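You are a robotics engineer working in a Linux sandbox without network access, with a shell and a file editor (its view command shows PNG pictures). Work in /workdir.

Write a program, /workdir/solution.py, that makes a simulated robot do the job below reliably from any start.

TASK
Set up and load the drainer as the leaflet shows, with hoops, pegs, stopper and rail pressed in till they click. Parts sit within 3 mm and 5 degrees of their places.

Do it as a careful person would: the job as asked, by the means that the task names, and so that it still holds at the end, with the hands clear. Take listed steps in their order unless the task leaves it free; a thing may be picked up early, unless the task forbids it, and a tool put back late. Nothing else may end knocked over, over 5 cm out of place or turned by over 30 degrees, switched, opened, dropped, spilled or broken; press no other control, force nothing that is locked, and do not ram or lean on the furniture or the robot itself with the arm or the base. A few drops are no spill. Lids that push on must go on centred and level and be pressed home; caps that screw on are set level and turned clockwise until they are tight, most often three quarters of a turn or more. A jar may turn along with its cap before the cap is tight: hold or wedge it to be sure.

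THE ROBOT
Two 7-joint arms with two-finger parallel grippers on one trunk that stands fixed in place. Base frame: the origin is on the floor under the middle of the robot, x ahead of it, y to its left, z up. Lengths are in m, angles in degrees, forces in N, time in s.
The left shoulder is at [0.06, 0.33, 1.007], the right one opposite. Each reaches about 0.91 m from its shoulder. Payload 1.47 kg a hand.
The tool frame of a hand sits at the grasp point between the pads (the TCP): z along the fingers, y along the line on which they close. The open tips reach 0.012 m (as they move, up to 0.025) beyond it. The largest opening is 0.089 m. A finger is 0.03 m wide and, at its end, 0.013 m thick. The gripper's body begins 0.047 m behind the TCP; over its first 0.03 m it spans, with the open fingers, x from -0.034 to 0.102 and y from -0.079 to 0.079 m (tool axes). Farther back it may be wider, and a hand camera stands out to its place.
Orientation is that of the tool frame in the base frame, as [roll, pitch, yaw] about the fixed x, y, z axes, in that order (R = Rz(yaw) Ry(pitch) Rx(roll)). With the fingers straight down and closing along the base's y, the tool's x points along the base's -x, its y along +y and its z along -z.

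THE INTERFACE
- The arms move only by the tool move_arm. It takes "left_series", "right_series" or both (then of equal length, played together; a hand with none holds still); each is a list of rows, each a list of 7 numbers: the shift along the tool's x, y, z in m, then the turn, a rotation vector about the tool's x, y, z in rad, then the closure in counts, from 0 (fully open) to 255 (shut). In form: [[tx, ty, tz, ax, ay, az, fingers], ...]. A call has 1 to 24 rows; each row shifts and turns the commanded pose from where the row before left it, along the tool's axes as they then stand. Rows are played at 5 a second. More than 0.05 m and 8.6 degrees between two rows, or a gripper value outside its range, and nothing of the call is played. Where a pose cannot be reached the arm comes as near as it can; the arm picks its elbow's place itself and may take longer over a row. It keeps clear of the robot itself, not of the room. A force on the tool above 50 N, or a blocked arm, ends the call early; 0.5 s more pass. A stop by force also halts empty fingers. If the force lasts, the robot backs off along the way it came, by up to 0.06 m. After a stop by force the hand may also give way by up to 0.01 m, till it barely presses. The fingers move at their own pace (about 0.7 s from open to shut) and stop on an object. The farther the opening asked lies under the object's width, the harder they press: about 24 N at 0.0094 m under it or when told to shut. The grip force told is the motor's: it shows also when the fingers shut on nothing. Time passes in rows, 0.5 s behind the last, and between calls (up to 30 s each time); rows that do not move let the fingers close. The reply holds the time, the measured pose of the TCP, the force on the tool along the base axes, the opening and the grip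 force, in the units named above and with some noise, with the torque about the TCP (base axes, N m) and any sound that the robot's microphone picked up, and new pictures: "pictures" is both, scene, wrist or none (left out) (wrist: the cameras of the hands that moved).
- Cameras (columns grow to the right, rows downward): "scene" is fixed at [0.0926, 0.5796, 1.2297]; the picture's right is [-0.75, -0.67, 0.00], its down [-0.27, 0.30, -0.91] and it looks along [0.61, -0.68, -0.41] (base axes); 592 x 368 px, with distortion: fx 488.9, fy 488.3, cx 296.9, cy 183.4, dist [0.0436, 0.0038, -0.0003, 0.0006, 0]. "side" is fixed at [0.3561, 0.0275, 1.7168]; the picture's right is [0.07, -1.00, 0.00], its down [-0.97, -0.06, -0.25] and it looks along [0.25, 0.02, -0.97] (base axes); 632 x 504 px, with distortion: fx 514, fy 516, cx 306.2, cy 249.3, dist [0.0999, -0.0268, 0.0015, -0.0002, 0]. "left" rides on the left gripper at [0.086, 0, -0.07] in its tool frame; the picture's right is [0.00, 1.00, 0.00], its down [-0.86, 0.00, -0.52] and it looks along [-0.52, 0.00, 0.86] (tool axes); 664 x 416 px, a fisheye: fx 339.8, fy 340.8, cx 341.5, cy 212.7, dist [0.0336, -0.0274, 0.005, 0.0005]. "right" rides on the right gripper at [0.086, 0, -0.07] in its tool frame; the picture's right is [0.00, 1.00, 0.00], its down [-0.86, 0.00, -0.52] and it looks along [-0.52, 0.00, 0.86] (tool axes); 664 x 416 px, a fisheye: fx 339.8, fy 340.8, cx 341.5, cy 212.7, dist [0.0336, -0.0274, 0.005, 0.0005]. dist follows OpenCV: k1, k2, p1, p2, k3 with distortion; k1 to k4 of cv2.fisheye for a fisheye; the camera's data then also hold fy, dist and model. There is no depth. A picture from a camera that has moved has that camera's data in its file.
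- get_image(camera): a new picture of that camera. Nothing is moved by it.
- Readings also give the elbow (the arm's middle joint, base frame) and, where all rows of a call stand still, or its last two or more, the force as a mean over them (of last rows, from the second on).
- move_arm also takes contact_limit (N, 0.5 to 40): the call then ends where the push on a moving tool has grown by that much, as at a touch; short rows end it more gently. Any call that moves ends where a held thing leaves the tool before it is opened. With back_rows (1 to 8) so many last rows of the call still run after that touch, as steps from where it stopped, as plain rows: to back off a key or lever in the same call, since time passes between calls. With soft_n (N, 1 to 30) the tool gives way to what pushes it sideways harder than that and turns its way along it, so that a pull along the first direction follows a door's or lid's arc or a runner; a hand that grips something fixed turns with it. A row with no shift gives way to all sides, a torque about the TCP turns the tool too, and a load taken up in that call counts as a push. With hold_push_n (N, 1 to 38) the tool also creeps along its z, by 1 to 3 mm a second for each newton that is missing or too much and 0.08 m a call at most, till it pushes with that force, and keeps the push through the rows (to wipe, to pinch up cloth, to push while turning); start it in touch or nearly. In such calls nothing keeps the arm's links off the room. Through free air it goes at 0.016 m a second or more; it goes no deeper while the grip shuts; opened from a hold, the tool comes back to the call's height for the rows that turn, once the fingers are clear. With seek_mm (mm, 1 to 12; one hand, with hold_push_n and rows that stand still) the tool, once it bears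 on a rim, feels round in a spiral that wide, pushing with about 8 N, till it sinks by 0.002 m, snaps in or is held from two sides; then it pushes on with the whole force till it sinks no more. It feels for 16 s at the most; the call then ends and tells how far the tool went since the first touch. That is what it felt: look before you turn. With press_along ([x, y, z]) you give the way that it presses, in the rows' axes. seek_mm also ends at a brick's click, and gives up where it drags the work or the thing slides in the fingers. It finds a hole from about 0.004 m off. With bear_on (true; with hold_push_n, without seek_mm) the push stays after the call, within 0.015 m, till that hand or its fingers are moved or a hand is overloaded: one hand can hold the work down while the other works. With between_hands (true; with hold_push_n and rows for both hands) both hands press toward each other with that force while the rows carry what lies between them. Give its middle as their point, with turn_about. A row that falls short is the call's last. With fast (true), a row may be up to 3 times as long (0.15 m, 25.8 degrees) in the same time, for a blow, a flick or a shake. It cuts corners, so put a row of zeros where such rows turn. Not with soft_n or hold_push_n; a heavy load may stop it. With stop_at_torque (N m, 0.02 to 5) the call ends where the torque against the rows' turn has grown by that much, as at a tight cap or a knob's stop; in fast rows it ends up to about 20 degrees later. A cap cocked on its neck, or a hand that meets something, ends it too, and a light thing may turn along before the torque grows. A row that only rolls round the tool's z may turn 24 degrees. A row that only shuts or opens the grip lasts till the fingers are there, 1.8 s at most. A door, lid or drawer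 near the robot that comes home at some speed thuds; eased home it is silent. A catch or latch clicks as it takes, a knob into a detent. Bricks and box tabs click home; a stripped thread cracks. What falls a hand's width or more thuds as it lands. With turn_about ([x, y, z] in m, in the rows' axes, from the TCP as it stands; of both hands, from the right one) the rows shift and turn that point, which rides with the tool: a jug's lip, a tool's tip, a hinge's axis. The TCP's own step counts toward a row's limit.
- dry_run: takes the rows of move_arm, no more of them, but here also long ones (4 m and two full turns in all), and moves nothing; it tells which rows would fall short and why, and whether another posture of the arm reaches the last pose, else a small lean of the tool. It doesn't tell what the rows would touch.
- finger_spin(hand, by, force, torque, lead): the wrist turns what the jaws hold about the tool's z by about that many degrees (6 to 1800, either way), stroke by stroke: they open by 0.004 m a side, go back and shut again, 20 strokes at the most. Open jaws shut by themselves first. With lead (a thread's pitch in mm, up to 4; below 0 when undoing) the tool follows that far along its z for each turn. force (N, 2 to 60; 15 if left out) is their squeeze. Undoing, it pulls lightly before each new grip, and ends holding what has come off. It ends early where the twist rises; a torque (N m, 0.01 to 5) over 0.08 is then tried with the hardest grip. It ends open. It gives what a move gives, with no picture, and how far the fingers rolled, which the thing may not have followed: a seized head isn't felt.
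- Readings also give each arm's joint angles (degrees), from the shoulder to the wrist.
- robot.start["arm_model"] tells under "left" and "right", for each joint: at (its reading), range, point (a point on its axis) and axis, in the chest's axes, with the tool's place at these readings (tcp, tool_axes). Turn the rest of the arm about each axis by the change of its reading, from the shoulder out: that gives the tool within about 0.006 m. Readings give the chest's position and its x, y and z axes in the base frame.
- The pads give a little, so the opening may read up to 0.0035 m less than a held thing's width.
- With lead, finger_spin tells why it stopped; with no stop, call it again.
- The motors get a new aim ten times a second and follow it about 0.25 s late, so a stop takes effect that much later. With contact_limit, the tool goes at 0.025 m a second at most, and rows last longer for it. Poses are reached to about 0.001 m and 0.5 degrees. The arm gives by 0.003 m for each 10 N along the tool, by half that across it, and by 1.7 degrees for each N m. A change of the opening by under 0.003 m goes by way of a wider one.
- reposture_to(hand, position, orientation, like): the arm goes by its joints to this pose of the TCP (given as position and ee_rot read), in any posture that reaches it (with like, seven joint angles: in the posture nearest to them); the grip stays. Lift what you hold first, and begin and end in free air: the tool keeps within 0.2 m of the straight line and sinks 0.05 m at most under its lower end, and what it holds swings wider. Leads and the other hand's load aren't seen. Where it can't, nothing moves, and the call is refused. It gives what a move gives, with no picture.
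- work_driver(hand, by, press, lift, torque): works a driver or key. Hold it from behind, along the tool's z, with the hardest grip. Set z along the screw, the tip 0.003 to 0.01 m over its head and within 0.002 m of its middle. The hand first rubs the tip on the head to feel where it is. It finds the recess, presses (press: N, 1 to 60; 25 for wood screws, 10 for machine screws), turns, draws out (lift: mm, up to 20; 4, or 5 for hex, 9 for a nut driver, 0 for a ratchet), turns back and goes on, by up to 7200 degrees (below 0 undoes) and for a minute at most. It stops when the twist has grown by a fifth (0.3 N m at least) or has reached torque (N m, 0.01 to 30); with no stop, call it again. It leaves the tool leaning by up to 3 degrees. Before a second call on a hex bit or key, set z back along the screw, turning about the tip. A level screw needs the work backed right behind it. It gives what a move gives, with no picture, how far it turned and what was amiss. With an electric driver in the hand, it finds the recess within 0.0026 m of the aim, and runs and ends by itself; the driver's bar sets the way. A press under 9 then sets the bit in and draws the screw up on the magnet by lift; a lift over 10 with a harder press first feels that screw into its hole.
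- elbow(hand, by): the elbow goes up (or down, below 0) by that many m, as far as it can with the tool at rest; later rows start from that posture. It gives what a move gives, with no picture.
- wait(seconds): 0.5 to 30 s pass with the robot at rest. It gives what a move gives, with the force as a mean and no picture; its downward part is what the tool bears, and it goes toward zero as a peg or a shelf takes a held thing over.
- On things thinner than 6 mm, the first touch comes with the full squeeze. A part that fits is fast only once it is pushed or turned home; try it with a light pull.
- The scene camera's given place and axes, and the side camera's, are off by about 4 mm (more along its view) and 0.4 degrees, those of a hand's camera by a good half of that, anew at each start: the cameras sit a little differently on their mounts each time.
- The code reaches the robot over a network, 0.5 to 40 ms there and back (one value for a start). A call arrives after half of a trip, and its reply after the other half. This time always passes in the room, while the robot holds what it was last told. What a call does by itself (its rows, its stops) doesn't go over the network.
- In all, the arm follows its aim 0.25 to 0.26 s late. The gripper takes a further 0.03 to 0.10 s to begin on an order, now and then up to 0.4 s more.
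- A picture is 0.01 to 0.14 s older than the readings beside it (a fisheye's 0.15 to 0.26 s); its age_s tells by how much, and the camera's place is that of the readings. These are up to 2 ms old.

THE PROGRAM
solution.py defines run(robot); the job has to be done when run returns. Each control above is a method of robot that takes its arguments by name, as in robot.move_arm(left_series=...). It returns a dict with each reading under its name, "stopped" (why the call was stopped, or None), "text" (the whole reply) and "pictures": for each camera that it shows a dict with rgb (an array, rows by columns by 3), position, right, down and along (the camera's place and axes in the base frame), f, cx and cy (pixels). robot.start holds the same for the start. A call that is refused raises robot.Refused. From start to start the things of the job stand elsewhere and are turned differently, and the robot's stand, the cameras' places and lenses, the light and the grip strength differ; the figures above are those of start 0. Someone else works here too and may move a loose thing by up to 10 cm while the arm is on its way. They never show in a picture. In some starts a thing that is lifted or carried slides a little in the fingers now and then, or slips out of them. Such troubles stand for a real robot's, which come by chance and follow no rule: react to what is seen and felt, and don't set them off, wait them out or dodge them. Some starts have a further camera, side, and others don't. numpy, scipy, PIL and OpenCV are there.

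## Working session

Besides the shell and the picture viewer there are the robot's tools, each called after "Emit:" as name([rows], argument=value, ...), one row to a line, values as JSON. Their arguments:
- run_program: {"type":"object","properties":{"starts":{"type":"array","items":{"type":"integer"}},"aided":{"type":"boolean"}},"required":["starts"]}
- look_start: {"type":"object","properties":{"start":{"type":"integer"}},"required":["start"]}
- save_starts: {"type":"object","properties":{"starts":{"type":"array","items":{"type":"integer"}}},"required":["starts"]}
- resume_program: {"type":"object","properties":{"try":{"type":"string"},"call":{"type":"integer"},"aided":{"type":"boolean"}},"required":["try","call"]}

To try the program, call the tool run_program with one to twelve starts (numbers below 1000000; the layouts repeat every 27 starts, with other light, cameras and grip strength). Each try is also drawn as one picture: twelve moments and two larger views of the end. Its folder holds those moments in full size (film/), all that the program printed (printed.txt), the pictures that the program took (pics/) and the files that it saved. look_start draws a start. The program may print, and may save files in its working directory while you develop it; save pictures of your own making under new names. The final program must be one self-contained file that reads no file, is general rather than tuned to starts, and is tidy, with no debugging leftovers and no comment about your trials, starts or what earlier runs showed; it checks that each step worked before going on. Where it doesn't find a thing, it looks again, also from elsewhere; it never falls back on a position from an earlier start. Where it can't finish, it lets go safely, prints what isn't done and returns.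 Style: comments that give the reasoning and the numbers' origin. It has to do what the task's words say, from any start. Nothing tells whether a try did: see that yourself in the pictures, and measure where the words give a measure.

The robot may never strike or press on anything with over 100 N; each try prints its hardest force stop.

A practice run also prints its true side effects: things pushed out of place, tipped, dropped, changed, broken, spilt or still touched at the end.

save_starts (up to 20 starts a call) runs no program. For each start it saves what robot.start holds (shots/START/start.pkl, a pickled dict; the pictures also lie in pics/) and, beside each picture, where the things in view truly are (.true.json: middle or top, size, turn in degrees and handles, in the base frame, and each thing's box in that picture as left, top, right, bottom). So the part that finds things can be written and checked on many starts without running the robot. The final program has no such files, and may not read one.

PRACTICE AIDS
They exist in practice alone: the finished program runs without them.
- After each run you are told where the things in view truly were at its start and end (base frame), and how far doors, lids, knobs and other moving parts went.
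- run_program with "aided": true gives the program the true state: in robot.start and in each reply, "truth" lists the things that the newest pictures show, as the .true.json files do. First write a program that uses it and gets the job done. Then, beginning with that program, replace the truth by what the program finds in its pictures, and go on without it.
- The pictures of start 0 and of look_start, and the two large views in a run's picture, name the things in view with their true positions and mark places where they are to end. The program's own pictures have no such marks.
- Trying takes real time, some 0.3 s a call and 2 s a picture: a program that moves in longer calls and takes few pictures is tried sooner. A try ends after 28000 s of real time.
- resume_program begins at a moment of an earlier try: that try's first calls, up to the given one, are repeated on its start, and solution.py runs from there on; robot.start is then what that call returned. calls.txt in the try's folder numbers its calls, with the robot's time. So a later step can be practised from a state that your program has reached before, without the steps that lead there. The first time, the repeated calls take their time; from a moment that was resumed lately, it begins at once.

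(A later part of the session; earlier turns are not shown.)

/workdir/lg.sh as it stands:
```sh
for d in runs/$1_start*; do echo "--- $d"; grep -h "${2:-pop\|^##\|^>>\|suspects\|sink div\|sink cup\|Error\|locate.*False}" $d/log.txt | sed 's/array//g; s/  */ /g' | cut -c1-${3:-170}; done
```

Emit:
run_program(starts=[0,2,3,7], aided=true)

```text
start 0: the program ran to its end; ended at 426 s after 192 calls; force stops 0; side effects: none; picture: runs/044_start0/film.png
truly, at the start (base frame, m): drainer base middle [0.701, -0.005, 0.767], turned -90.0 degrees; hooked cutlery cup middle [0.711, -0.283, 0.796], turned 17.0 degrees; cup divider middle [0.593, -0.141, 0.756], turned 25.0 degrees; saucer middle [0.716, 0.191, 0.813], turned -90.0 degrees; saucer middle [0.716, 0.256, 0.813], turned -90.0 degrees; amber tea glass middle [0.571, 0.185, 0.788], turned -90.0 degrees; amber tea glass middle [0.571, 0.275, 0.788], turned -90.0 degrees; saucer hoop middle [0.561, 0.105, 0.791], turned -90.0 degrees; saucer hoop middle [0.561, 0.06, 0.791], turned -90.0 degrees; saucer hoop middle [0.561, 0.015, 0.791], turned -90.0 degrees; orange peg middle [0.561, -0.035, 0.781], turned -90.0 degrees; orange peg middle [0.561, -0.08, 0.781], turned -90.0 degrees; black drain stopper middle [0.607, -0.322, 0.764], turned 60.0 degrees; steel rail middle [0.711, -0.19, 0.812], turned -90.0 degrees
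truly, at the end (base frame, m): drainer base middle [0.701, -0.005, 0.767], turned -90.0 degrees; hooked cutlery cup middle [0.716, -0.101, 0.831], turned -90.0 degrees; cup divider middle [0.716, -0.095, 0.841], turned 90.0 degrees; saucer middle [0.716, 0.191, 0.813], turned -90.0 degrees; saucer middle [0.716, 0.256, 0.813], turned -90.0 degrees; amber tea glass middle [0.571, 0.185, 0.788], turned -90.0 degrees; amber tea glass middle [0.571, 0.275, 0.788], turned -90.0 degrees; saucer hoop middle [0.561, 0.105, 0.791], turned -90.0 degrees; saucer hoop middle [0.561, 0.06, 0.791], turned -90.0 degrees; saucer hoop middle [0.561, 0.015, 0.791], turned -90.0 degrees; orange peg middle [0.561, -0.035, 0.781], turned -90.0 degrees; orange peg middle [0.561, -0.08, 0.781], turned -90.0 degrees; black drain stopper middle [0.607, -0.322, 0.764], turned 60.0 degrees; steel rail middle [0.716, -0.122, 0.82], turned -90.0 degrees; red checked tea towel middle [0.69, 0.488, 0.759]; yellow dish cloth middle [0.746, -0.464, 0.762]
rail: the rail will not go into its place
rail: the rail will not go into its place
rail: the rail will not go into its place
rail: the rail will not go into its place
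The drainer is set up and loaded.

start 2: the program ran to its end; ended at 256 s after 106 calls; force stops 0; side effects: none; picture: runs/044_start2/film.png
truly, at the start (base frame, m): drainer base middle [0.701, 0.045, 0.767], turned -90.0 degrees; hooked cutlery cup middle [0.686, -0.226, 0.796], turned 32.0 degrees; cup divider middle [0.597, -0.166, 0.756], turned -177.0 degrees; saucer middle [0.716, 0.241, 0.813], turned -90.0 degrees; saucer middle [0.716, 0.306, 0.813], turned -89.0 degrees; amber tea glass middle [0.571, 0.235, 0.788], turned -90.0 degrees; amber tea glass middle [0.571, 0.325, 0.788], turned -90.0 degrees; saucer hoop middle [0.561, 0.155, 0.791], turned -90.0 degrees; saucer hoop middle [0.561, 0.11, 0.791], turned -90.0 degrees; saucer hoop middle [0.561, 0.065, 0.791], turned -90.0 degrees; orange peg middle [0.561, 0.015, 0.781], turned -90.0 degrees; orange peg middle [0.561, -0.03, 0.781], turned -90.0 degrees; black drain stopper middle [0.635, 0.203, 0.764], turned -173.0 degrees; steel rail middle [0.711, -0.14, 0.812], turned -90.0 degrees; brown parts board middle [0.656, 0.045, 0.778], turned -90.0 degrees; red checked tea towel middle [0.69, 0.538, 0.759]
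truly, at the end (base frame, m): drainer base middle [0.701, 0.045, 0.767], turned -90.0 degrees; hooked cutlery cup middle [0.716, -0.051, 0.831], turned -90.0 degrees; cup divider middle [0.717, -0.045, 0.841], turned 90.0 degrees; saucer middle [0.716, 0.241, 0.813], turned -90.0 degrees; saucer middle [0.716, 0.306, 0.813], turned -89.0 degrees; amber tea glass middle [0.571, 0.235, 0.788], turned -90.0 degrees; amber tea glass middle [0.571, 0.325, 0.788], turned -90.0 degrees; saucer hoop middle [0.561, 0.155, 0.791], turned -90.0 degrees; saucer hoop middle [0.561, 0.11, 0.791], turned -90.0 degrees; saucer hoop middle [0.561, 0.065, 0.791], turned -90.0 degrees; orange peg middle [0.561, 0.015, 0.781], turned -90.0 degrees; orange peg middle [0.561, -0.03, 0.781], turned -90.0 degrees; black drain stopper middle [0.635, 0.203, 0.764], turned -173.0 degrees; steel rail middle [0.716, -0.072, 0.82], turned -90.0 degrees; red checked tea towel middle [0.69, 0.538, 0.759]; yellow dish cloth middle [0.746, -0.414, 0.762]
The drainer is set up and loaded.

start 3: the program ran to its end; ended at 512 s after 213 calls; force stops 0; side effects: none; picture: runs/044_start3/film.png
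truly, at the start (base frame, m): drainer base middle [0.701, 0.045, 0.767], turned -90.0 degrees; hooked cutlery cup middle [0.75, -0.234, 0.796], turned 151.0 degrees; cup divider middle [0.646, -0.191, 0.756], turned 21.0 degrees; saucer middle [0.716, 0.241, 0.813], turned -90.0 degrees; saucer middle [0.716, 0.306, 0.813], turned -90.0 degrees; amber tea glass middle [0.571, 0.235, 0.788], turned -90.0 degrees; amber tea glass middle [0.571, 0.325, 0.788], turned -90.0 degrees; saucer hoop middle [0.561, 0.155, 0.791], turned -90.0 degrees; saucer hoop middle [0.561, 0.11, 0.791], turned -90.0 degrees; saucer hoop middle [0.561, 0.065, 0.791], turned -90.0 degrees; orange peg middle [0.561, 0.015, 0.781], turned -90.0 degrees; orange peg middle [0.561, -0.03, 0.781], turned -90.0 degrees; black drain stopper middle [0.604, -0.193, 0.764], turned 18.0 degrees; steel rail middle [0.711, -0.14, 0.812], turned -90.0 degrees; brown parts board middle [0.656, 0.045, 0.778], turned -90.0 degrees
truly, at the end (base frame, m): drainer base middle [0.701, 0.045, 0.767], turned -90.0 degrees; hooked cutlery cup middle [0.717, -0.051, 0.831], turned -90.0 degrees; cup divider middle [0.717, -0.044, 0.841], turned 90.0 degrees; saucer middle [0.716, 0.241, 0.813], turned -90.0 degrees; saucer middle [0.716, 0.306, 0.813], turned -90.0 degrees; amber tea glass middle [0.571, 0.235, 0.788], turned -90.0 degrees; amber tea glass middle [0.571, 0.325, 0.788], turned -90.0 degrees; saucer hoop middle [0.561, 0.155, 0.791], turned -90.0 degrees; saucer hoop middle [0.561, 0.11, 0.791], turned -90.0 degrees; saucer hoop middle [0.561, 0.065, 0.791], turned -90.0 degrees; orange peg middle [0.561, 0.015, 0.781], turned -90.0 degrees; orange peg middle [0.561, -0.03, 0.781], turned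 -90.0 degrees; black drain stopper middle [0.604, -0.193, 0.764], turned 18.0 degrees; steel rail middle [0.716, -0.072, 0.82], turned -90.0 degrees; red checked tea towel middle [0.69, 0.538, 0.759]; yellow dish cloth middle [0.746, -0.414, 0.762]
cup: the cup has unclicked a part
cup: the cup has left the right hand
cup: a part has come unclicked
The drainer is set up and loaded.

start 7: the program ran to its end; ended at 240 s after 103 calls; force stops 0; side effects: none; picture: runs/044_start7/film.png
truly, at the start (base frame, m): drainer base middle [0.701, -0.005, 0.767], turned -90.0 degrees; hooked cutlery cup middle [0.711, -0.276, 0.796], turned -90.0 degrees; cup divider middle [0.575, -0.174, 0.756], turned 63.0 degrees; saucer middle [0.716, 0.191, 0.813], turned -90.0 degrees; saucer middle [0.716, 0.256, 0.813], turned -90.0 degrees; amber tea glass middle [0.571, 0.185, 0.788], turned -90.0 degrees; amber tea glass middle [0.571, 0.275, 0.788], turned -90.0 degrees; saucer hoop middle [0.561, 0.105, 0.791], turned -90.0 degrees; saucer hoop middle [0.561, 0.06, 0.791], turned -90.0 degrees; saucer hoop middle [0.561, 0.015, 0.791], turned -90.0 degrees; orange peg middle [0.561, -0.035, 0.781], turned -90.0 degrees; orange peg middle [0.561, -0.08, 0.781], turned -90.0 degrees; black drain stopper middle [0.631, -0.196, 0.764], turned -139.0 degrees; steel rail middle [0.711, -0.19, 0.812], turned -90.0 degrees; brown parts board middle [0.656, -0.005, 0.778], turned -90.0 degrees
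truly, at the end (base frame, m): drainer base middle [0.701, -0.005, 0.767], turned -90.0 degrees; hooked cutlery cup middle [0.716, -0.101, 0.831], turned -90.0 degrees; cup divider middle [0.716, -0.094, 0.841], turned 90.0 degrees; saucer middle [0.716, 0.191, 0.813], turned -90.0 degrees; saucer middle [0.716, 0.256, 0.813], turned -90.0 degrees; amber tea glass middle [0.571, 0.185, 0.788], turned -90.0 degrees; amber tea glass middle [0.571, 0.275, 0.788], turned -90.0 degrees; saucer hoop middle [0.561, 0.105, 0.791], turned -90.0 degrees; saucer hoop middle [0.561, 0.06, 0.791], turned -90.0 degrees; saucer hoop middle [0.561, 0.015, 0.791], turned -90.0 degrees; orange peg middle [0.561, -0.035, 0.781], turned -90.0 degrees; orange peg middle [0.561, -0.08, 0.781], turned -90.0 degrees; black drain stopper middle [0.631, -0.196, 0.764], turned -139.0 degrees; steel rail middle [0.716, -0.122, 0.82], turned -90.0 degrees; red checked tea towel middle [0.69, 0.488, 0.759]; yellow dish cloth middle [0.746, -0.464, 0.762]
The drainer is set up and loaded.
```

```bash
cd /workdir; ls runs | tail -6; grep -n "== step" runs/044_start0/log.txt | head; sed -n '/== step 0/,$p' runs/044_start0/log.txt | sed 's/  */ /g' | cut -c1-150 | head -70
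```

```text
042_start0
043_start0
044_start0
044_start2
044_start3
044_start7
35:== step 0 rail call 24 t52
66:== step 0 rail call 45 t132
97:== step 0 rail call 66 t169
130:== step 0 rail call 89 t211
162:== step 0 rail call 111 t248
197:== step 1 cup call 134 t305
236:== step 2 divider call 158 t350
== step 0 rail call 24 t52
 fetch rail right cost 0.0 w5+12 z[ 0.17 0. -0.99] x[0.99 0. 0.17]
 #25 t85 r n14 p[ 704.3 -190.5 940.6] e[-0.6 -0.2 -0.3] a[ 0.1 -0.1 0.1] F[0 0 1] w17.8 
 #26 t86 r n1 p[ 704.2 -190.6 940.6] e[-0.7 -0.3 -0.3] a[ 0.1 -0.1 0.1] F[1 0 0] w17.8 
 fit rail match 0.76 tint 0.01 n[30] moved [ 0.5 -0. -0.1] 0.6deg err[ 0.8 -0.3 -0.4] tilt 0.6/0 cpu 0.2
 #27 t89 r n10 c3.0 p[ 705.4 -190.9 895.9] e[-0.3 0.1 0. ] a[-0.2 -0. 0. ] F[ 0 -1 -1] w17.8 
 #28 t90 r n5 c3.0 p[ 708.7 -191. 875.7] e[-0.5 -0.2 0.5] a[-0.2 -0. 0. ] F[0 0 0] w17.8 
 #29 t91 r n1 c3.0 p[ 709.6 -190.2 871.3] e[-0.3 0.6 0.1] a[-0.2 -0. 0. ] F[ 0 -1 1] w17.8 
 #30 t92 r n2 p[ 709.6 -190.2 871.4] e[-0.3 0.6 0.2] a[-0.2 -0. 0. ] F[0 0 0] w4.6 
 #31 t94 r n3 p[ 710.6 -191. 882.7] e[ 0.7 -0.2 -0.5] a[-0.2 0.1 0. ] F[0 0 1] w4.6 
 #32 t96 r n8 p[ 714.8 -122.2 908.4] e[ 1.2 -0.1 0.1] a[ 0.1 -0. 0.1] F[0 0 0] w4.6 
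 #33 t100 l n15 p[713.9 52. 950.3] e[-0.1 1.9 1. ] a[-0.1 -0.2 -0.2] F[ 0 0 -1] w88.8 
 watch [-0. 0.28 0.1 ] cpu 0.6
 #34 t100 l n1 p[714. 52. 950.4] e[0. 1.9 1.1] a[-0. -0.2 -0.1] F[0 1 1] w88.8 
 fit rail match 0.72 tint 0.42 n[72, 21] moved [-1. -0. 0.1] 0.3deg err[-0.4 0.2 0.1] tilt 0.2/0 cpu 1.3
 fit base match 0.81 tint 0.66 n[91, 187] moved [ 0.4 -0.3 -0.1] 0.2deg err[ 0.6 -0.4 0.4] tilt 0.0/0 cpu 0.2
 #35 t103 r n1 c3.0 p[ 715.2 -122.4 904.5] e[ 0.2 -0.2 -1. ] a[ 0. -0.3 -0. ] F[ 0 -1 -1] w4.6 
 #36 t104 r n1 c3.0 p[ 714.3 -123. 903.7] e[-0.8 -0.8 0.7] a[ 0. -0.3 0.1] F[ 0 0 -2] w4.6 
 #37 t104 r n1 c3.0 p[ 714. -121.9 900.9] e[-1.1 0.3 0.5] a[ 0. -0.3 0.1] F[ 0 -1 -1] w4.6 
 #38 t105 r n1 c3.0 p[ 714.1 -121.9 897.9] e[-1. 0.3 0.1] a[ 0. -0.2 0.1] F[0 0 0] w4.6 
 #39 t106 r n1 c3.0 p[ 714.1 -121.9 895.2] e[-1. 0.3 0. ] a[ 0. -0.3 0.1] F[ 0 -1 -1] w4.6 
 aim rail True [-0.3 -0.3 15.1]
 #40 t108 r n19 c2.5 p[ 714.5 -122.6 889.1] F[ 0 -1 -1] w4.6 TOUCH9 
 #41 t126 r n5 h4 s3 p[ 716. -125. 880.] e[ 1.5 -2.4 -9.1] a[ 0.2 -0.1 -0.7] F[-1 2 1] w4.6 
 #42 t128 r n12 c13 p[ 716.5 -125.1 879.8] F[1 1 0] w4.6 TOUCH7 
 #43 t130 r n12 c18 p[ 716. -124.4 879.3] F[2 1 0] w4.6 TOUCH8 
 press False
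 land rail False [ 1.6 3. -0.8]
 #44 t132 r n1 p[ 716.5 -125.8 907. ] e[ 0.5 -1.4 0.2] a[-0.3 1.1 0. ] F[ 0 0 -1] w4.6 
 #45 t132 r n1 p[ 713.6 -123. 907. ] e[-0.5 -1.2 0.2] a[-0.4 0.8 -0.2] F[ 0 0 -1] w4.6 
>> rail: the rail will not go into its place
== step 0 rail call 45 t132
 #46 t134 r n5 p[ 714.7 -122.5 908.2] e[-0.4 -0.3 0. ] a[-0.3 1.2 -0.1] F[ 0 0 -2] w4.6 
 watch [0. 0.28 0.1 ] cpu 0.5
 #47 t135 l n1 p[714. 52. 950.3] e[0. 1.9 1. ] a[-0. -0.2 -0.1] F[0 0 1] w88.8 
 fit rail match 0.72 tint 0.45 n[72, 20] moved [-0.5 0. 0.6] 0.8deg err[ 0.1 0.1 -0.9] tilt 2.1/2 cpu 1.3
 fit base match 0.81 tint 0.65 n[91, 185] moved [ 0.3 -0.4 -0.1] 0.1deg err[ 0.7 -0.6 0.4] tilt 0.0/0 cpu 0.2
 #48 t138 r n1 c3.0 p[ 715.1 -122.1 904.9] e[0.3 0.2 0. ] a[-0.4 1. -0. ] F[ 0 0 -1] w4.6 
 #49 t138 r n1 c3.0 p[ 716.8 -122.2 902.5] e[2.1 0.1 0.1] a[-0.4 1. -0. ] F[0 0 0] w4.6 
 #50 t139 r n1 c3.0 p[ 716.7 -121. 900.1] e[2. 1.4 0.4] a[-0.4 1. -0. ] F[ 0 -1 0] w4.6 
 #51 t140 r n1 c3.0 p[ 716.1 -121.8 896.8] e[ 1.4 0.6 -0.3] a[-0.4 1. -0. ] F[ 0 1 -1] w4.6 
 #52 t140 r n1 c3.0 p[ 716.7 -120.9 894.5] e[2. 1.4 0. ] a[-0.4 1. -0. ] F[ 0 0 -1] w4.6 
 aim rail True [-0.7 -0.1 15. ]
 #53 t145 r n19 c2.5 p[ 716.6 -121.5 879.4] F[-1 -1 1] w4.6 TOUCH18 
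 #54 t146 r n12 c13 p[ 717. -121. 879.3] F[-1 0 1] w4.6 TOUCH7 
 #55 t148 r n12 c18 p[ 717.2 -121. 879.1] F[ 0 -1 0] w4.6 TOUCH8 
 press False
 land rail False [-0.6 1.3 -0.4]
 #56 t150 r n1 p[ 718.3 -122.3 906.1] e[ 1.1 -1.3 -2.1] a[0. 0.6 0.1] F[ 0 0 -1] w4.6 
 #57 t151 r n1 p[ 714.7 -122.9 906.9] e[-0.1 -0.3 -1.3] a[0.2 0.5 0.1] F[ 1 0 -1] w4.6 
>> rail: the rail will not go into its place
 #58 t155 r n19 p[ 614.2 -244.9 895.7] e[-1.3 -0.5 -0.4] a[0. 0.5 0.2] F[ 0 0 -2] w4.6 
 #59 t159 l n12 p[678.8 -78.8 929.6] e[-1.2 2.4 1.4] a[-0.3 -0.1 -0.1] F[1 0 0] w88.8 
 watch [0.14 0.25 0.1 ] cpu 0.7
 #60 t160 l n1 p[678.7 -78.6 929.6] e[-1.3 2.6 1.4] a[-0.3 -0.1 -0.1] F[-1 0 1] w88.8 
 fit rail match 0.74 tint 0.46 n[69, 20] moved [-0.4 0.7 0.8] 0.9deg err[ 0.2 -0.3 -0.3] tilt 1.3/1 cpu 1.2
 #61 t162 r n3 c3.0 p[ 615. -245.3 883.2] e[-0.4 -1.1 -0. ] a[0.1 0.2 0.3] F[ 0 0 -1] w4.6 
 #62 t163 r n1 c3.0 p[ 615.1 -243.8 882.6] e[-0.2 0.4 -0.6] a[ 0.1 0.2 -0.3] F[ 0 -1 -1] w4.6 
 #63 t164 r n2 c3.0 p[ 615.2 -244.2 876.2] e[-0.1 0. 0. ] a[ 0.1 0.2 -0.3] F[ 0 0 -1] w4.6 
 #64 t166 r n11 c2.5 p[ 615.7 -243.9 869.5] F[0 1 0] w4.6 TOUCH8 
 #65 t168 r n2 p[ 615.7 -243.9 869.5] e[0. 0. 0.] a[ 0. -0.1 0. ] F[-1 0 0] w10.9 
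 #66 t169 r n5 p[ 611.9 -240.1 937.6] e[-1.4 -0.5 -1.4] a[ 0.1 -0.2 0.1] F[ 1 0 -1] w10.9 
== step 0 rail call 66 t169
 fetch rail right cost 0.3 w5+12 z[ 0.08 -0.15 -0.99] x[ 0.49 -0.86 0.17]
 #67 t171 r n5 p[ 612.7 -240.9 940.5] e[-0.6 -1.2 -0.1] a[ 0.2 -0.3 0.1] F[0 0 0] w10.9 
 #68 t172 r n2 p[ 612.7 -240.9 940.5] e[-0.6 -1.2 -0.1] a[ 0.2 -0.3 0.1] F[0 0 0] w17.1 
 #69 t173 r n1 p[ 612.7 -240.9 940.5] e[-0.6 -1.2 -0.1] a[ 0.2 -0.3 0.1] F[-1 0 1] w17.1 
 fit rail match 0.81 tint 0.00 n[29] moved [-0.6 -1.5 -0. ] 0.3deg err[-0.2 -0.9 -0.8] tilt 0.3/0 cpu 0.1
 #70 t176 r n10 c3.0 p[ 612.3 -241.5 895.5] e[-0.4 0.1 -0. ] a[-0.1 -0.2 0.2] F[ 0 -1 -1] w17.1 
 #71 t177 r n5 c3.0 p[ 613.8 -246.4 873.8] e[-0.7 -1.7 -1. ] a[-0.1 -0.2 0.2] F[-1 -1 0] w17.1 
```

```bash
cd /workdir; sh lg.sh 044 'pop\|^>>\|sink\|aim \|== step'
```

```text
--- runs/044_start0
== step 0 rail call 24 t52
 aim rail True [-0.3 -0.3 15.1]
>> rail: the rail will not go into its place
== step 0 rail call 45 t132
 aim rail True [-0.7 -0.1 15. ]
>> rail: the rail will not go into its place
== step 0 rail call 66 t169
 aim rail True [ 0.5 -0.3 15.3]
>> rail: the rail will not go into its place
== step 0 rail call 89 t211
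 aim rail True [ 0. -0.5 14.8]
>> rail: the rail will not go into its place
== step 0 rail call 111 t248
 aim rail True [ 0.4 0.8 14.7]
== step 1 cup call 134 t305
 aim cup True [-0.5 -0.1 16. ]
 sink cup [ 0.6 -0.3 1.3]
== step 2 divider call 158 t350
 aim divider True [ 0.5 0.6 86.8]
 sink divider [-0.2 0.6 65.2]
>> The drainer is set up and loaded.
--- runs/044_start2
== step 0 rail call 24 t58
 aim rail True [-0.1 -0.5 15.4]
== step 1 cup call 44 t121
 aim cup True [-0.5 0. 16.5]
 sink cup [-0.6 0.4 0.1]
== step 2 divider call 68 t168
 aim divider True [ 0.5 0.3 85.5]
 sink divider [ 0.5 1.1 67.7]
>> The drainer is set up and loaded.
--- runs/044_start3
== step 0 rail call 24 t58
 aim rail True [-0.1 -0.2 15. ]
== step 1 cup call 48 t131
 #71 t175 r n1 c3.0 p[681.3 -49.1 895. ] e[ 0.8 -0.9 -0.2] a[ 0. 0.2 -0. ] F[ 0 0 -1] w2.8 heard: pop
 aim cup True [ 0.9 0.6 15.7]
>> cup: the cup has unclicked a part
== step 0 rail call 73 t178
== step 0 rail call 84 t204
== step 1 cup call 102 t249
>> cup: the cup has left the right hand
== step 1 cup call 120 t289
 aim cup True [-0.5 -0.8 15.7]
 #148 t365 l n1 c3 p[716.4 -39.1 865. ] e[0.5 1.3 0.6] a[-0.2 -0.1 -0.3] F[ 0 0 -1] w74.2 heard: pop
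 sink cup [-1.2 0.4 1.8]
 sink cup [-1. 0.6 0.5]
>> cup: a part has come unclicked
== step 0 rail call 152 t370
== step 2 divider call 175 t423
 aim divider True [ 0.3 -0.6 85.7]
 sink divider [ 0.9 -0.1 65.2]
>> The drainer is set up and loaded.
--- runs/044_start7
== step 0 rail call 24 t54
 aim rail True [ 0.7 0.1 14.5]
== step 1 cup call 45 t117
 aim cup True [-0.6 0.2 15.9]
 sink cup [-0.8 1. 1.1]
== step 2 divider call 68 t158
 aim divider True [ 0.7 0. 86.2]
 sink divider [ 0.5 -0.3 66.1]
>> The drainer is set up and loaded.
```

```bash
cd /workdir; sed -n '104,196p' runs/044_start0/log.txt | sed 's/  */ /g' | cut -c1-140
```

```text
 #71 t177 r n5 c3.0 p[ 613.8 -246.4 873.8] e[-0.7 -1.7 -1. ] a[-0.1 -0.2 0.2] F[-1 -1 0] w17.1 
 #72 t178 r n1 c3.0 p[ 615.2 -245.7 870.9] e[ 0.4 -0.4 0. ] a[0.3 0.1 0.1] F[-1 0 0] w17.1 
 #73 t179 r n2 p[ 614.6 -244.9 870.6] e[-0.2 0.4 -0.3] a[0.3 0.1 0.1] F[-1 0 0] w4.8 
 #74 t180 r n3 p[ 614.5 -245.1 883.6] e[-0.3 0.2 0.8] a[0.3 0.1 0.1] F[-1 0 0] w4.8 
 #75 t185 l n19 p[ 418.6 423.1 1049.6] e[-1.4 3.1 -0.4] a[-0.5 0. 0.1] F[-1 0 0] w88.8 
 #76 t189 r n20 p[ 714. -123.6 907.8] e[ 0.3 -1.2 0. ] a[ 0.4 -0.2 0. ] F[ 0 0 -1] w4.8 
 #77 t194 l n16 p[678.8 62. 921.5] e[-1.3 3.4 -1.3] a[-0.1 -0.3 -0.2] F[0 0 0] w88.8 
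 watch [-0. 0.29 0.1 ] cpu 0.7
 #78 t194 l n1 p[678.8 62.2 921.8] e[-1.3 3.6 -1. ] a[-0.1 -0.3 -0.1] F[ 0 1 -1] w88.8 
 fit rail match 0.75 tint 0.45 n[72, 21] moved [-0.5 0. -0.5] 0.6deg err[ 0.2 0.1 -0.9] tilt 0.8/1 cpu 1.6
 fit base match 0.79 tint 0.71 n[176, 181] moved [-0.2 0.4 -0.4] 0.2deg err[0.3 0. 0.1] tilt 0.0/0 cpu 0.5
 #79 t197 r n1 c3.0 p[ 714.4 -122.7 906.8] e[-0.5 -0.5 1.2] a[ 0.2 0. -0.1] F[0 0 0] w4.8 
 #80 t198 r n1 c3.0 p[ 715.4 -121.4 902.7] e[ 0.5 0.8 -0.3] a[ 0.2 0. -0.1] F[ 0 0 -1] w4.8 
 #81 t199 r n1 c3.0 p[ 715.4 -122.5 900.5] e[ 0.5 -0.3 0.1] a[ 0.2 0. -0.1] F[ 1 1 -1] w4.8 
 #82 t200 r n1 c3.0 p[ 715.3 -122.4 897.7] e[ 0.4 -0.3 -0. ] a[ 0.2 0. -0.1] F[ 0 -1 0] w4.8 
 #83 t200 r n1 c3.0 p[ 714.7 -123.1 895.5] e[-0.2 -0.9 0.3] a[ 0.2 0. -0.1] F[ 0 -1 -1] w4.8 
 aim rail True [ 0.5 -0.3 15.3]
 #84 t203 r n19 c2.5 p[ 715.5 -122.2 889.5] F[-1 0 1] w4.8 TOUCH8 
 #85 t206 r n5 h4 s3 p[ 715.8 -121.4 880. ] F[0 0 0] w4.8 stopped in row 5 (right hand): it sank and bears again, or is held from two sides;
 #86 t208 r n12 c13 p[ 717.2 -121.5 879.6] F[0 0 1] w4.8 TOUCH7 
 #87 t210 r n12 c18 p[ 716.8 -121.4 879.2] F[1 0 0] w4.8 TOUCH8 
 press False
 land rail False [-0.8 1.8 -1. ]
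 #88 t210 r n1 p[ 715. -120.8 906. ] e[-1.8 0.6 -1.9] a[-0.1 0.9 -0. ] F[ 0 -1 -2] w4.8 
 #89 t211 r n1 p[ 714. -122.8 907.3] e[-0. 0.5 -0.6] a[-0.1 0.3 -0.1] F[ 0 0 -2] w4.8 
>> rail: the rail will not go into its place
== step 0 rail call 89 t211
 #90 t213 r n5 p[ 714.4 -122.1 907.8] e[-0.5 0.1 -0.4] a[ 0. 0.4 -0.2] F[ 0 0 -1] w4.8 
 watch [-0. 0.28 0.1 ] cpu 0.6
 #91 t214 l n1 p[678.8 62.1 921.7] e[-1.3 3.5 -1.1] a[-0.1 -0.3 -0.2] F[ 0 -1 -1] w88.8 
 fit rail match 0.72 tint 0.43 n[72, 20] moved [-1. 0. 0.4] 0.8deg err[-0.6 -0. -1.5] tilt 1.2/1 cpu 1.1
 fit base match 0.79 tint 0.71 n[176, 179] moved [-0.1 0.2 -0.3] 0.1deg err[ 0.3 -0. 0. ] tilt 0.0/0 cpu 0.4
 #92 t217 r n1 c3.0 p[ 713.9 -122. 905.3] e[-1.1 0.1 0.3] a[-0.1 0.5 0.3] F[0 0 0] w4.8 
 #93 t217 r n1 c3.0 p[ 716.6 -123. 902.1] e[ 1.5 -0.9 -0.3] a[-0.1 0.5 0.3] F[ 0 0 -1] w4.8 
 #94 t218 r n1 c3.0 p[ 716.6 -122.8 899.4] e[ 1.5 -0.7 -0.4] a[-0.1 0.6 0.3] F[ 0 0 -1] w4.8 
 #95 t219 r n1 c3.0 p[ 715.6 -122. 897. ] e[ 0.6 0.1 -0.2] a[-0.1 0.6 0.3] F[ 0 0 -2] w4.8 
 #96 t219 r n1 c3.0 p[ 715.8 -121.9 894.4] e[ 0.8 0.2 -0.2] a[-0.1 0.6 0.3] F[ 0 0 -1] w4.8 
 aim rail True [ 0. -0.5 14.8]
 #97 t223 r n19 c2.5 p[ 715.7 -121.4 879.4] F[0 0 0] w4.8 TOUCH17 
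 #98 t225 r n12 c13 p[ 716.9 -121.1 879.1] F[1 0 0] w4.8 TOUCH7 
 #99 t227 r n12 c18 p[ 716.8 -120.5 878.6] F[ 0 -1 1] w4.8 TOUCH8 
 press False
 land rail False [-1.4 2.2 -1. ]
 #100 t229 r n1 p[ 714.8 -121.2 907.5] e[-2. -0.7 -0.4] a[-0. 0.7 0. ] F[ 0 1 -1] w4.8 
 #101 t230 r n1 p[ 712.5 -123.4 907.2] e[-1.9 -1.4 -0.7] a[ 0. 0.6 -0.1] F[ 1 0 -1] w4.8 
>> rail: the rail will not go into its place
 #102 t234 r n19 p[ 614. -243.9 895.4] e[-1.6 0.7 -0.9] a[-0.2 0.6 0.1] F[ 0 0 -2] w4.8 
 #103 t237 l n9 p[680.6 -58.3 884.9] e[-0. 4.9 -1.2] a[ 0.1 -0.3 0.1] F[0 0 0] w88.8 
 watch [0.15 0.26 0.05] cpu 0.6
 #104 t238 l n1 p[680.5 -58.2 884.8] e[-0.1 0.1 -0.1] a[ 0. -0.1 -0. ] F[0 0 0] w88.8 
 fit rail match 0.74 tint 0.43 n[66, 20] moved [-0.2 0.3 1.2] 0.4deg err[-0.4 0.1 -0.8] tilt 1.0/1 cpu 1.3
 #105 t240 r n3 c3.0 p[ 614.9 -245. 883.2] e[-0.7 -0.4 0.2] a[ 0. 0.4 -0.3] F[0 0 0] w4.8 
 #106 t241 r n1 c3.0 p[ 615.1 -245.2 882.6] e[-0.4 -0.7 -0.4] a[ 0.4 0. -0.3] F[-1 0 -1] w4.8 
 #107 t242 r n1 c3.0 p[ 615.7 -244.2 883.5] e[0.1 0.3 0.4] a[-0.3 0.1 0.3] F[ 0 0 -1] w4.8 
 #108 t244 r n2 c3.0 p[ 615.6 -245.1 877. ] e[ 0. -0.6 1. ] a[-0.1 0.1 0.1] F[ 0 0 -1] w4.8 
 #109 t245 r n11 c2.5 p[ 616. -245.3 869.7] F[ 0 1 -1] w4.8 TOUCH7 
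 #110 t247 r n2 p[ 616. -245.3 869.7] e[0. 0. 0.] a[0. 0. 0.] F[0 0 0] w11.9 
 #111 t248 r n5 p[ 614.1 -242.1 938.5] e[ 0.4 -0.8 -0.7] a[0. 0. 0.] F[ 1 -1 -1] w11.9 
== step 0 rail call 111 t248
 fetch rail right cost 0.3 w5+12 z[ 0.09 -0.15 -0.98] x[ 0.49 -0.85 0.17]
 #112 t250 r n5 p[ 613.3 -241.1 941.3] e[-0.1 -0.4 0.4] a[-0.1 0.1 -0. ] F[0 0 0] w11.9 
 #113 t251 r n2 p[ 613.3 -241.1 941.3] e[-0.1 -0.4 0.4] a[-0.1 0.1 -0. ] F[-1 0 0] w16.4 
 #114 t252 r n1 p[ 613.3 -241.1 941.3] e[-0.1 -0.4 0.4] a[-0.1 0.1 -0. ] F[1 0 0] w16.4 
 fit rail match 0.88 tint 0.00 n[35] moved [ 0.1 -0.8 -0. ] 0.7deg err[-0.3 -0.3 -0.4] tilt 0.4/0 cpu 0.1
 #115 t254 r n10 c3.0 p[ 612.7 -241.6 895.4] e[-0.3 0.5 -0.4] a[-0.2 0. -0.1] F[0 0 0] w16.4 
 #116 t256 r n5 c3.0 p[ 615. -243.9 875.3] e[0.1 1.2 0.2] a[ 0.1 -0.3 -0.2] F[ 0 -1 0] w16.4 
 #117 t257 r n1 c3.0 p[ 615. -245.4 871.1] e[-0.3 0.3 -0.2] a[ 0.1 -0.3 -0.2] F[0 0 1] w16.4 
 #118 t258 r n2 p[ 615. -245.4 870.8] e[-0.3 0.3 -0.5] a[-0.3 0.2 -0.2] F[-1 -1 0] w4.7 
 #119 t259 r n3 p[ 615.7 -245.9 883.4] e[ 0.3 -0.2 0.1] a[-0.2 0.1 -0.2] F[ 0 0 -1] w4.7 
 #120 t264 l n19 p[ 419.2 421.6 1049.4] e[-0.8 1.6 -0.6] a[-0. -0. -0.] F[ 0 -1 0] w88.8 
 #121 t268 r n20 p[ 712.9 -121.8 905.6] e[-0.8 0.3 -1.8] a[ 0.3 -0. -0. ] F[ 0 0 -1] w4.7 
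 #122 t273 l n19 p[646.3 40.3 938.5] e[ 1.1 -1.1 0.5] a[ 0.1 0. -0.1] F[1 1 0] w88.8 
 watch [-0.07 0.27 0.1 ] cpu 0.6
 #123 t274 l n1 p[646.3 40.5 938.6] e[ 1.1 -0.9 0.6] a[ 0.1 0. -0.1] F[0 0 0] w88.8 
 fit rail match 0.72 tint 0.45 n[73, 21] moved [-0.7 -0. -0.3] 0.0deg err[-0.1 0.3 -1. ] tilt 0.3/0 cpu 1.3
 fit base match 0.78 tint 0.73 n[107, 185] moved [ 0.2 -0.3 -0.1] 0.0deg err[ 0.5 -0.4 0.1] tilt 0.0/0 cpu 0.4
 #124 t277 r n1 c3.0 p[ 713.5 -121.1 903.9] e[-1. 1.1 -1.3] a[ 0.3 -0. -0. ] F[0 0 0] w4.7 
 #125 t278 r n1 c3.0 p[ 714.2 -123.7 903.1] e[-0.2 -1.5 0.6] a[ 0.3 -0. -0. ] F[ 0 0 -2] w4.7 
 #126 t278 r n1 c3.0 p[ 714.9 -123. 900.2] e[ 0.5 -0.8 0.3] a[ 0.3 -0. -0. ] F[1 0 0] w4.7 
 #127 t279 r n1 c3.0 p[ 715.2 -123.2 897.4] e[ 0.7 -1. 0.1] a[ 0.3 -0. -0. ] F[-1 0 -2] w4.7 
 #128 t280 r n1 c3.0 p[ 715.2 -123.2 894.4] e[ 0.8 -1. -0.4] a[ 0.3 -0. -0. ] F[ 0 0 -1] w4.7 
 aim rail True [ 0.4 0.8 14.7]
 #129 t282 r n19 c2.5 p[ 714.6 -123.3 888.5] F[ 0 0 -1] w4.7 TOUCH10 
 #130 t300 r n5 h4 s3 p[ 714.5 -125.6 879.2] e[-0.1 -2.3 -9.3] a[ 0.1 -0.2 0.5] F[3 1 3] w4.7 
 #131 t302 r n12 c13 p[ 714. -122.3 878.1] F[1 0 1] w4.7 TOUCH6 heard: snap
 press True
 land rail True [-0.3 0.4 -1.6]
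 #132 t303 r n2 p[ 714.2 -122.3 877.8] e[ 0.2 0. -0.3] a[-0. 0.1 -0. ] F[0 0 0] w11.8 
 #133 t304 r n5 p[ 709.7 -121.5 946.4] e[-0. 0.8 -1. ] a[ 0. 0. -0.] F[ 0 0 -1] w11.8 
 #134 t305 l n1 p[646.3 40.6 938.6] e[ 1.1 -0.8 0.6] a[ 0.2 -0. -0.1] F[2 0 0] w88.8 
 fit base match 0.82 tint 0.77 n[101, 189] moved [-0.2 -0.2 -0. ] 0.1deg err[ 0.2 -0.4 0.1] tilt 0.0/0 cpu 0.4
 fit rail match 0.80 tint 0.00 n[68, 29] moved [-0.1 -0.5 -1.3] 0.1deg err[ 0.3 -0.7 -1.1] tilt 0.1/0 cpu 0.8
 locate rail True 0.0 mm 0.0 deg
```

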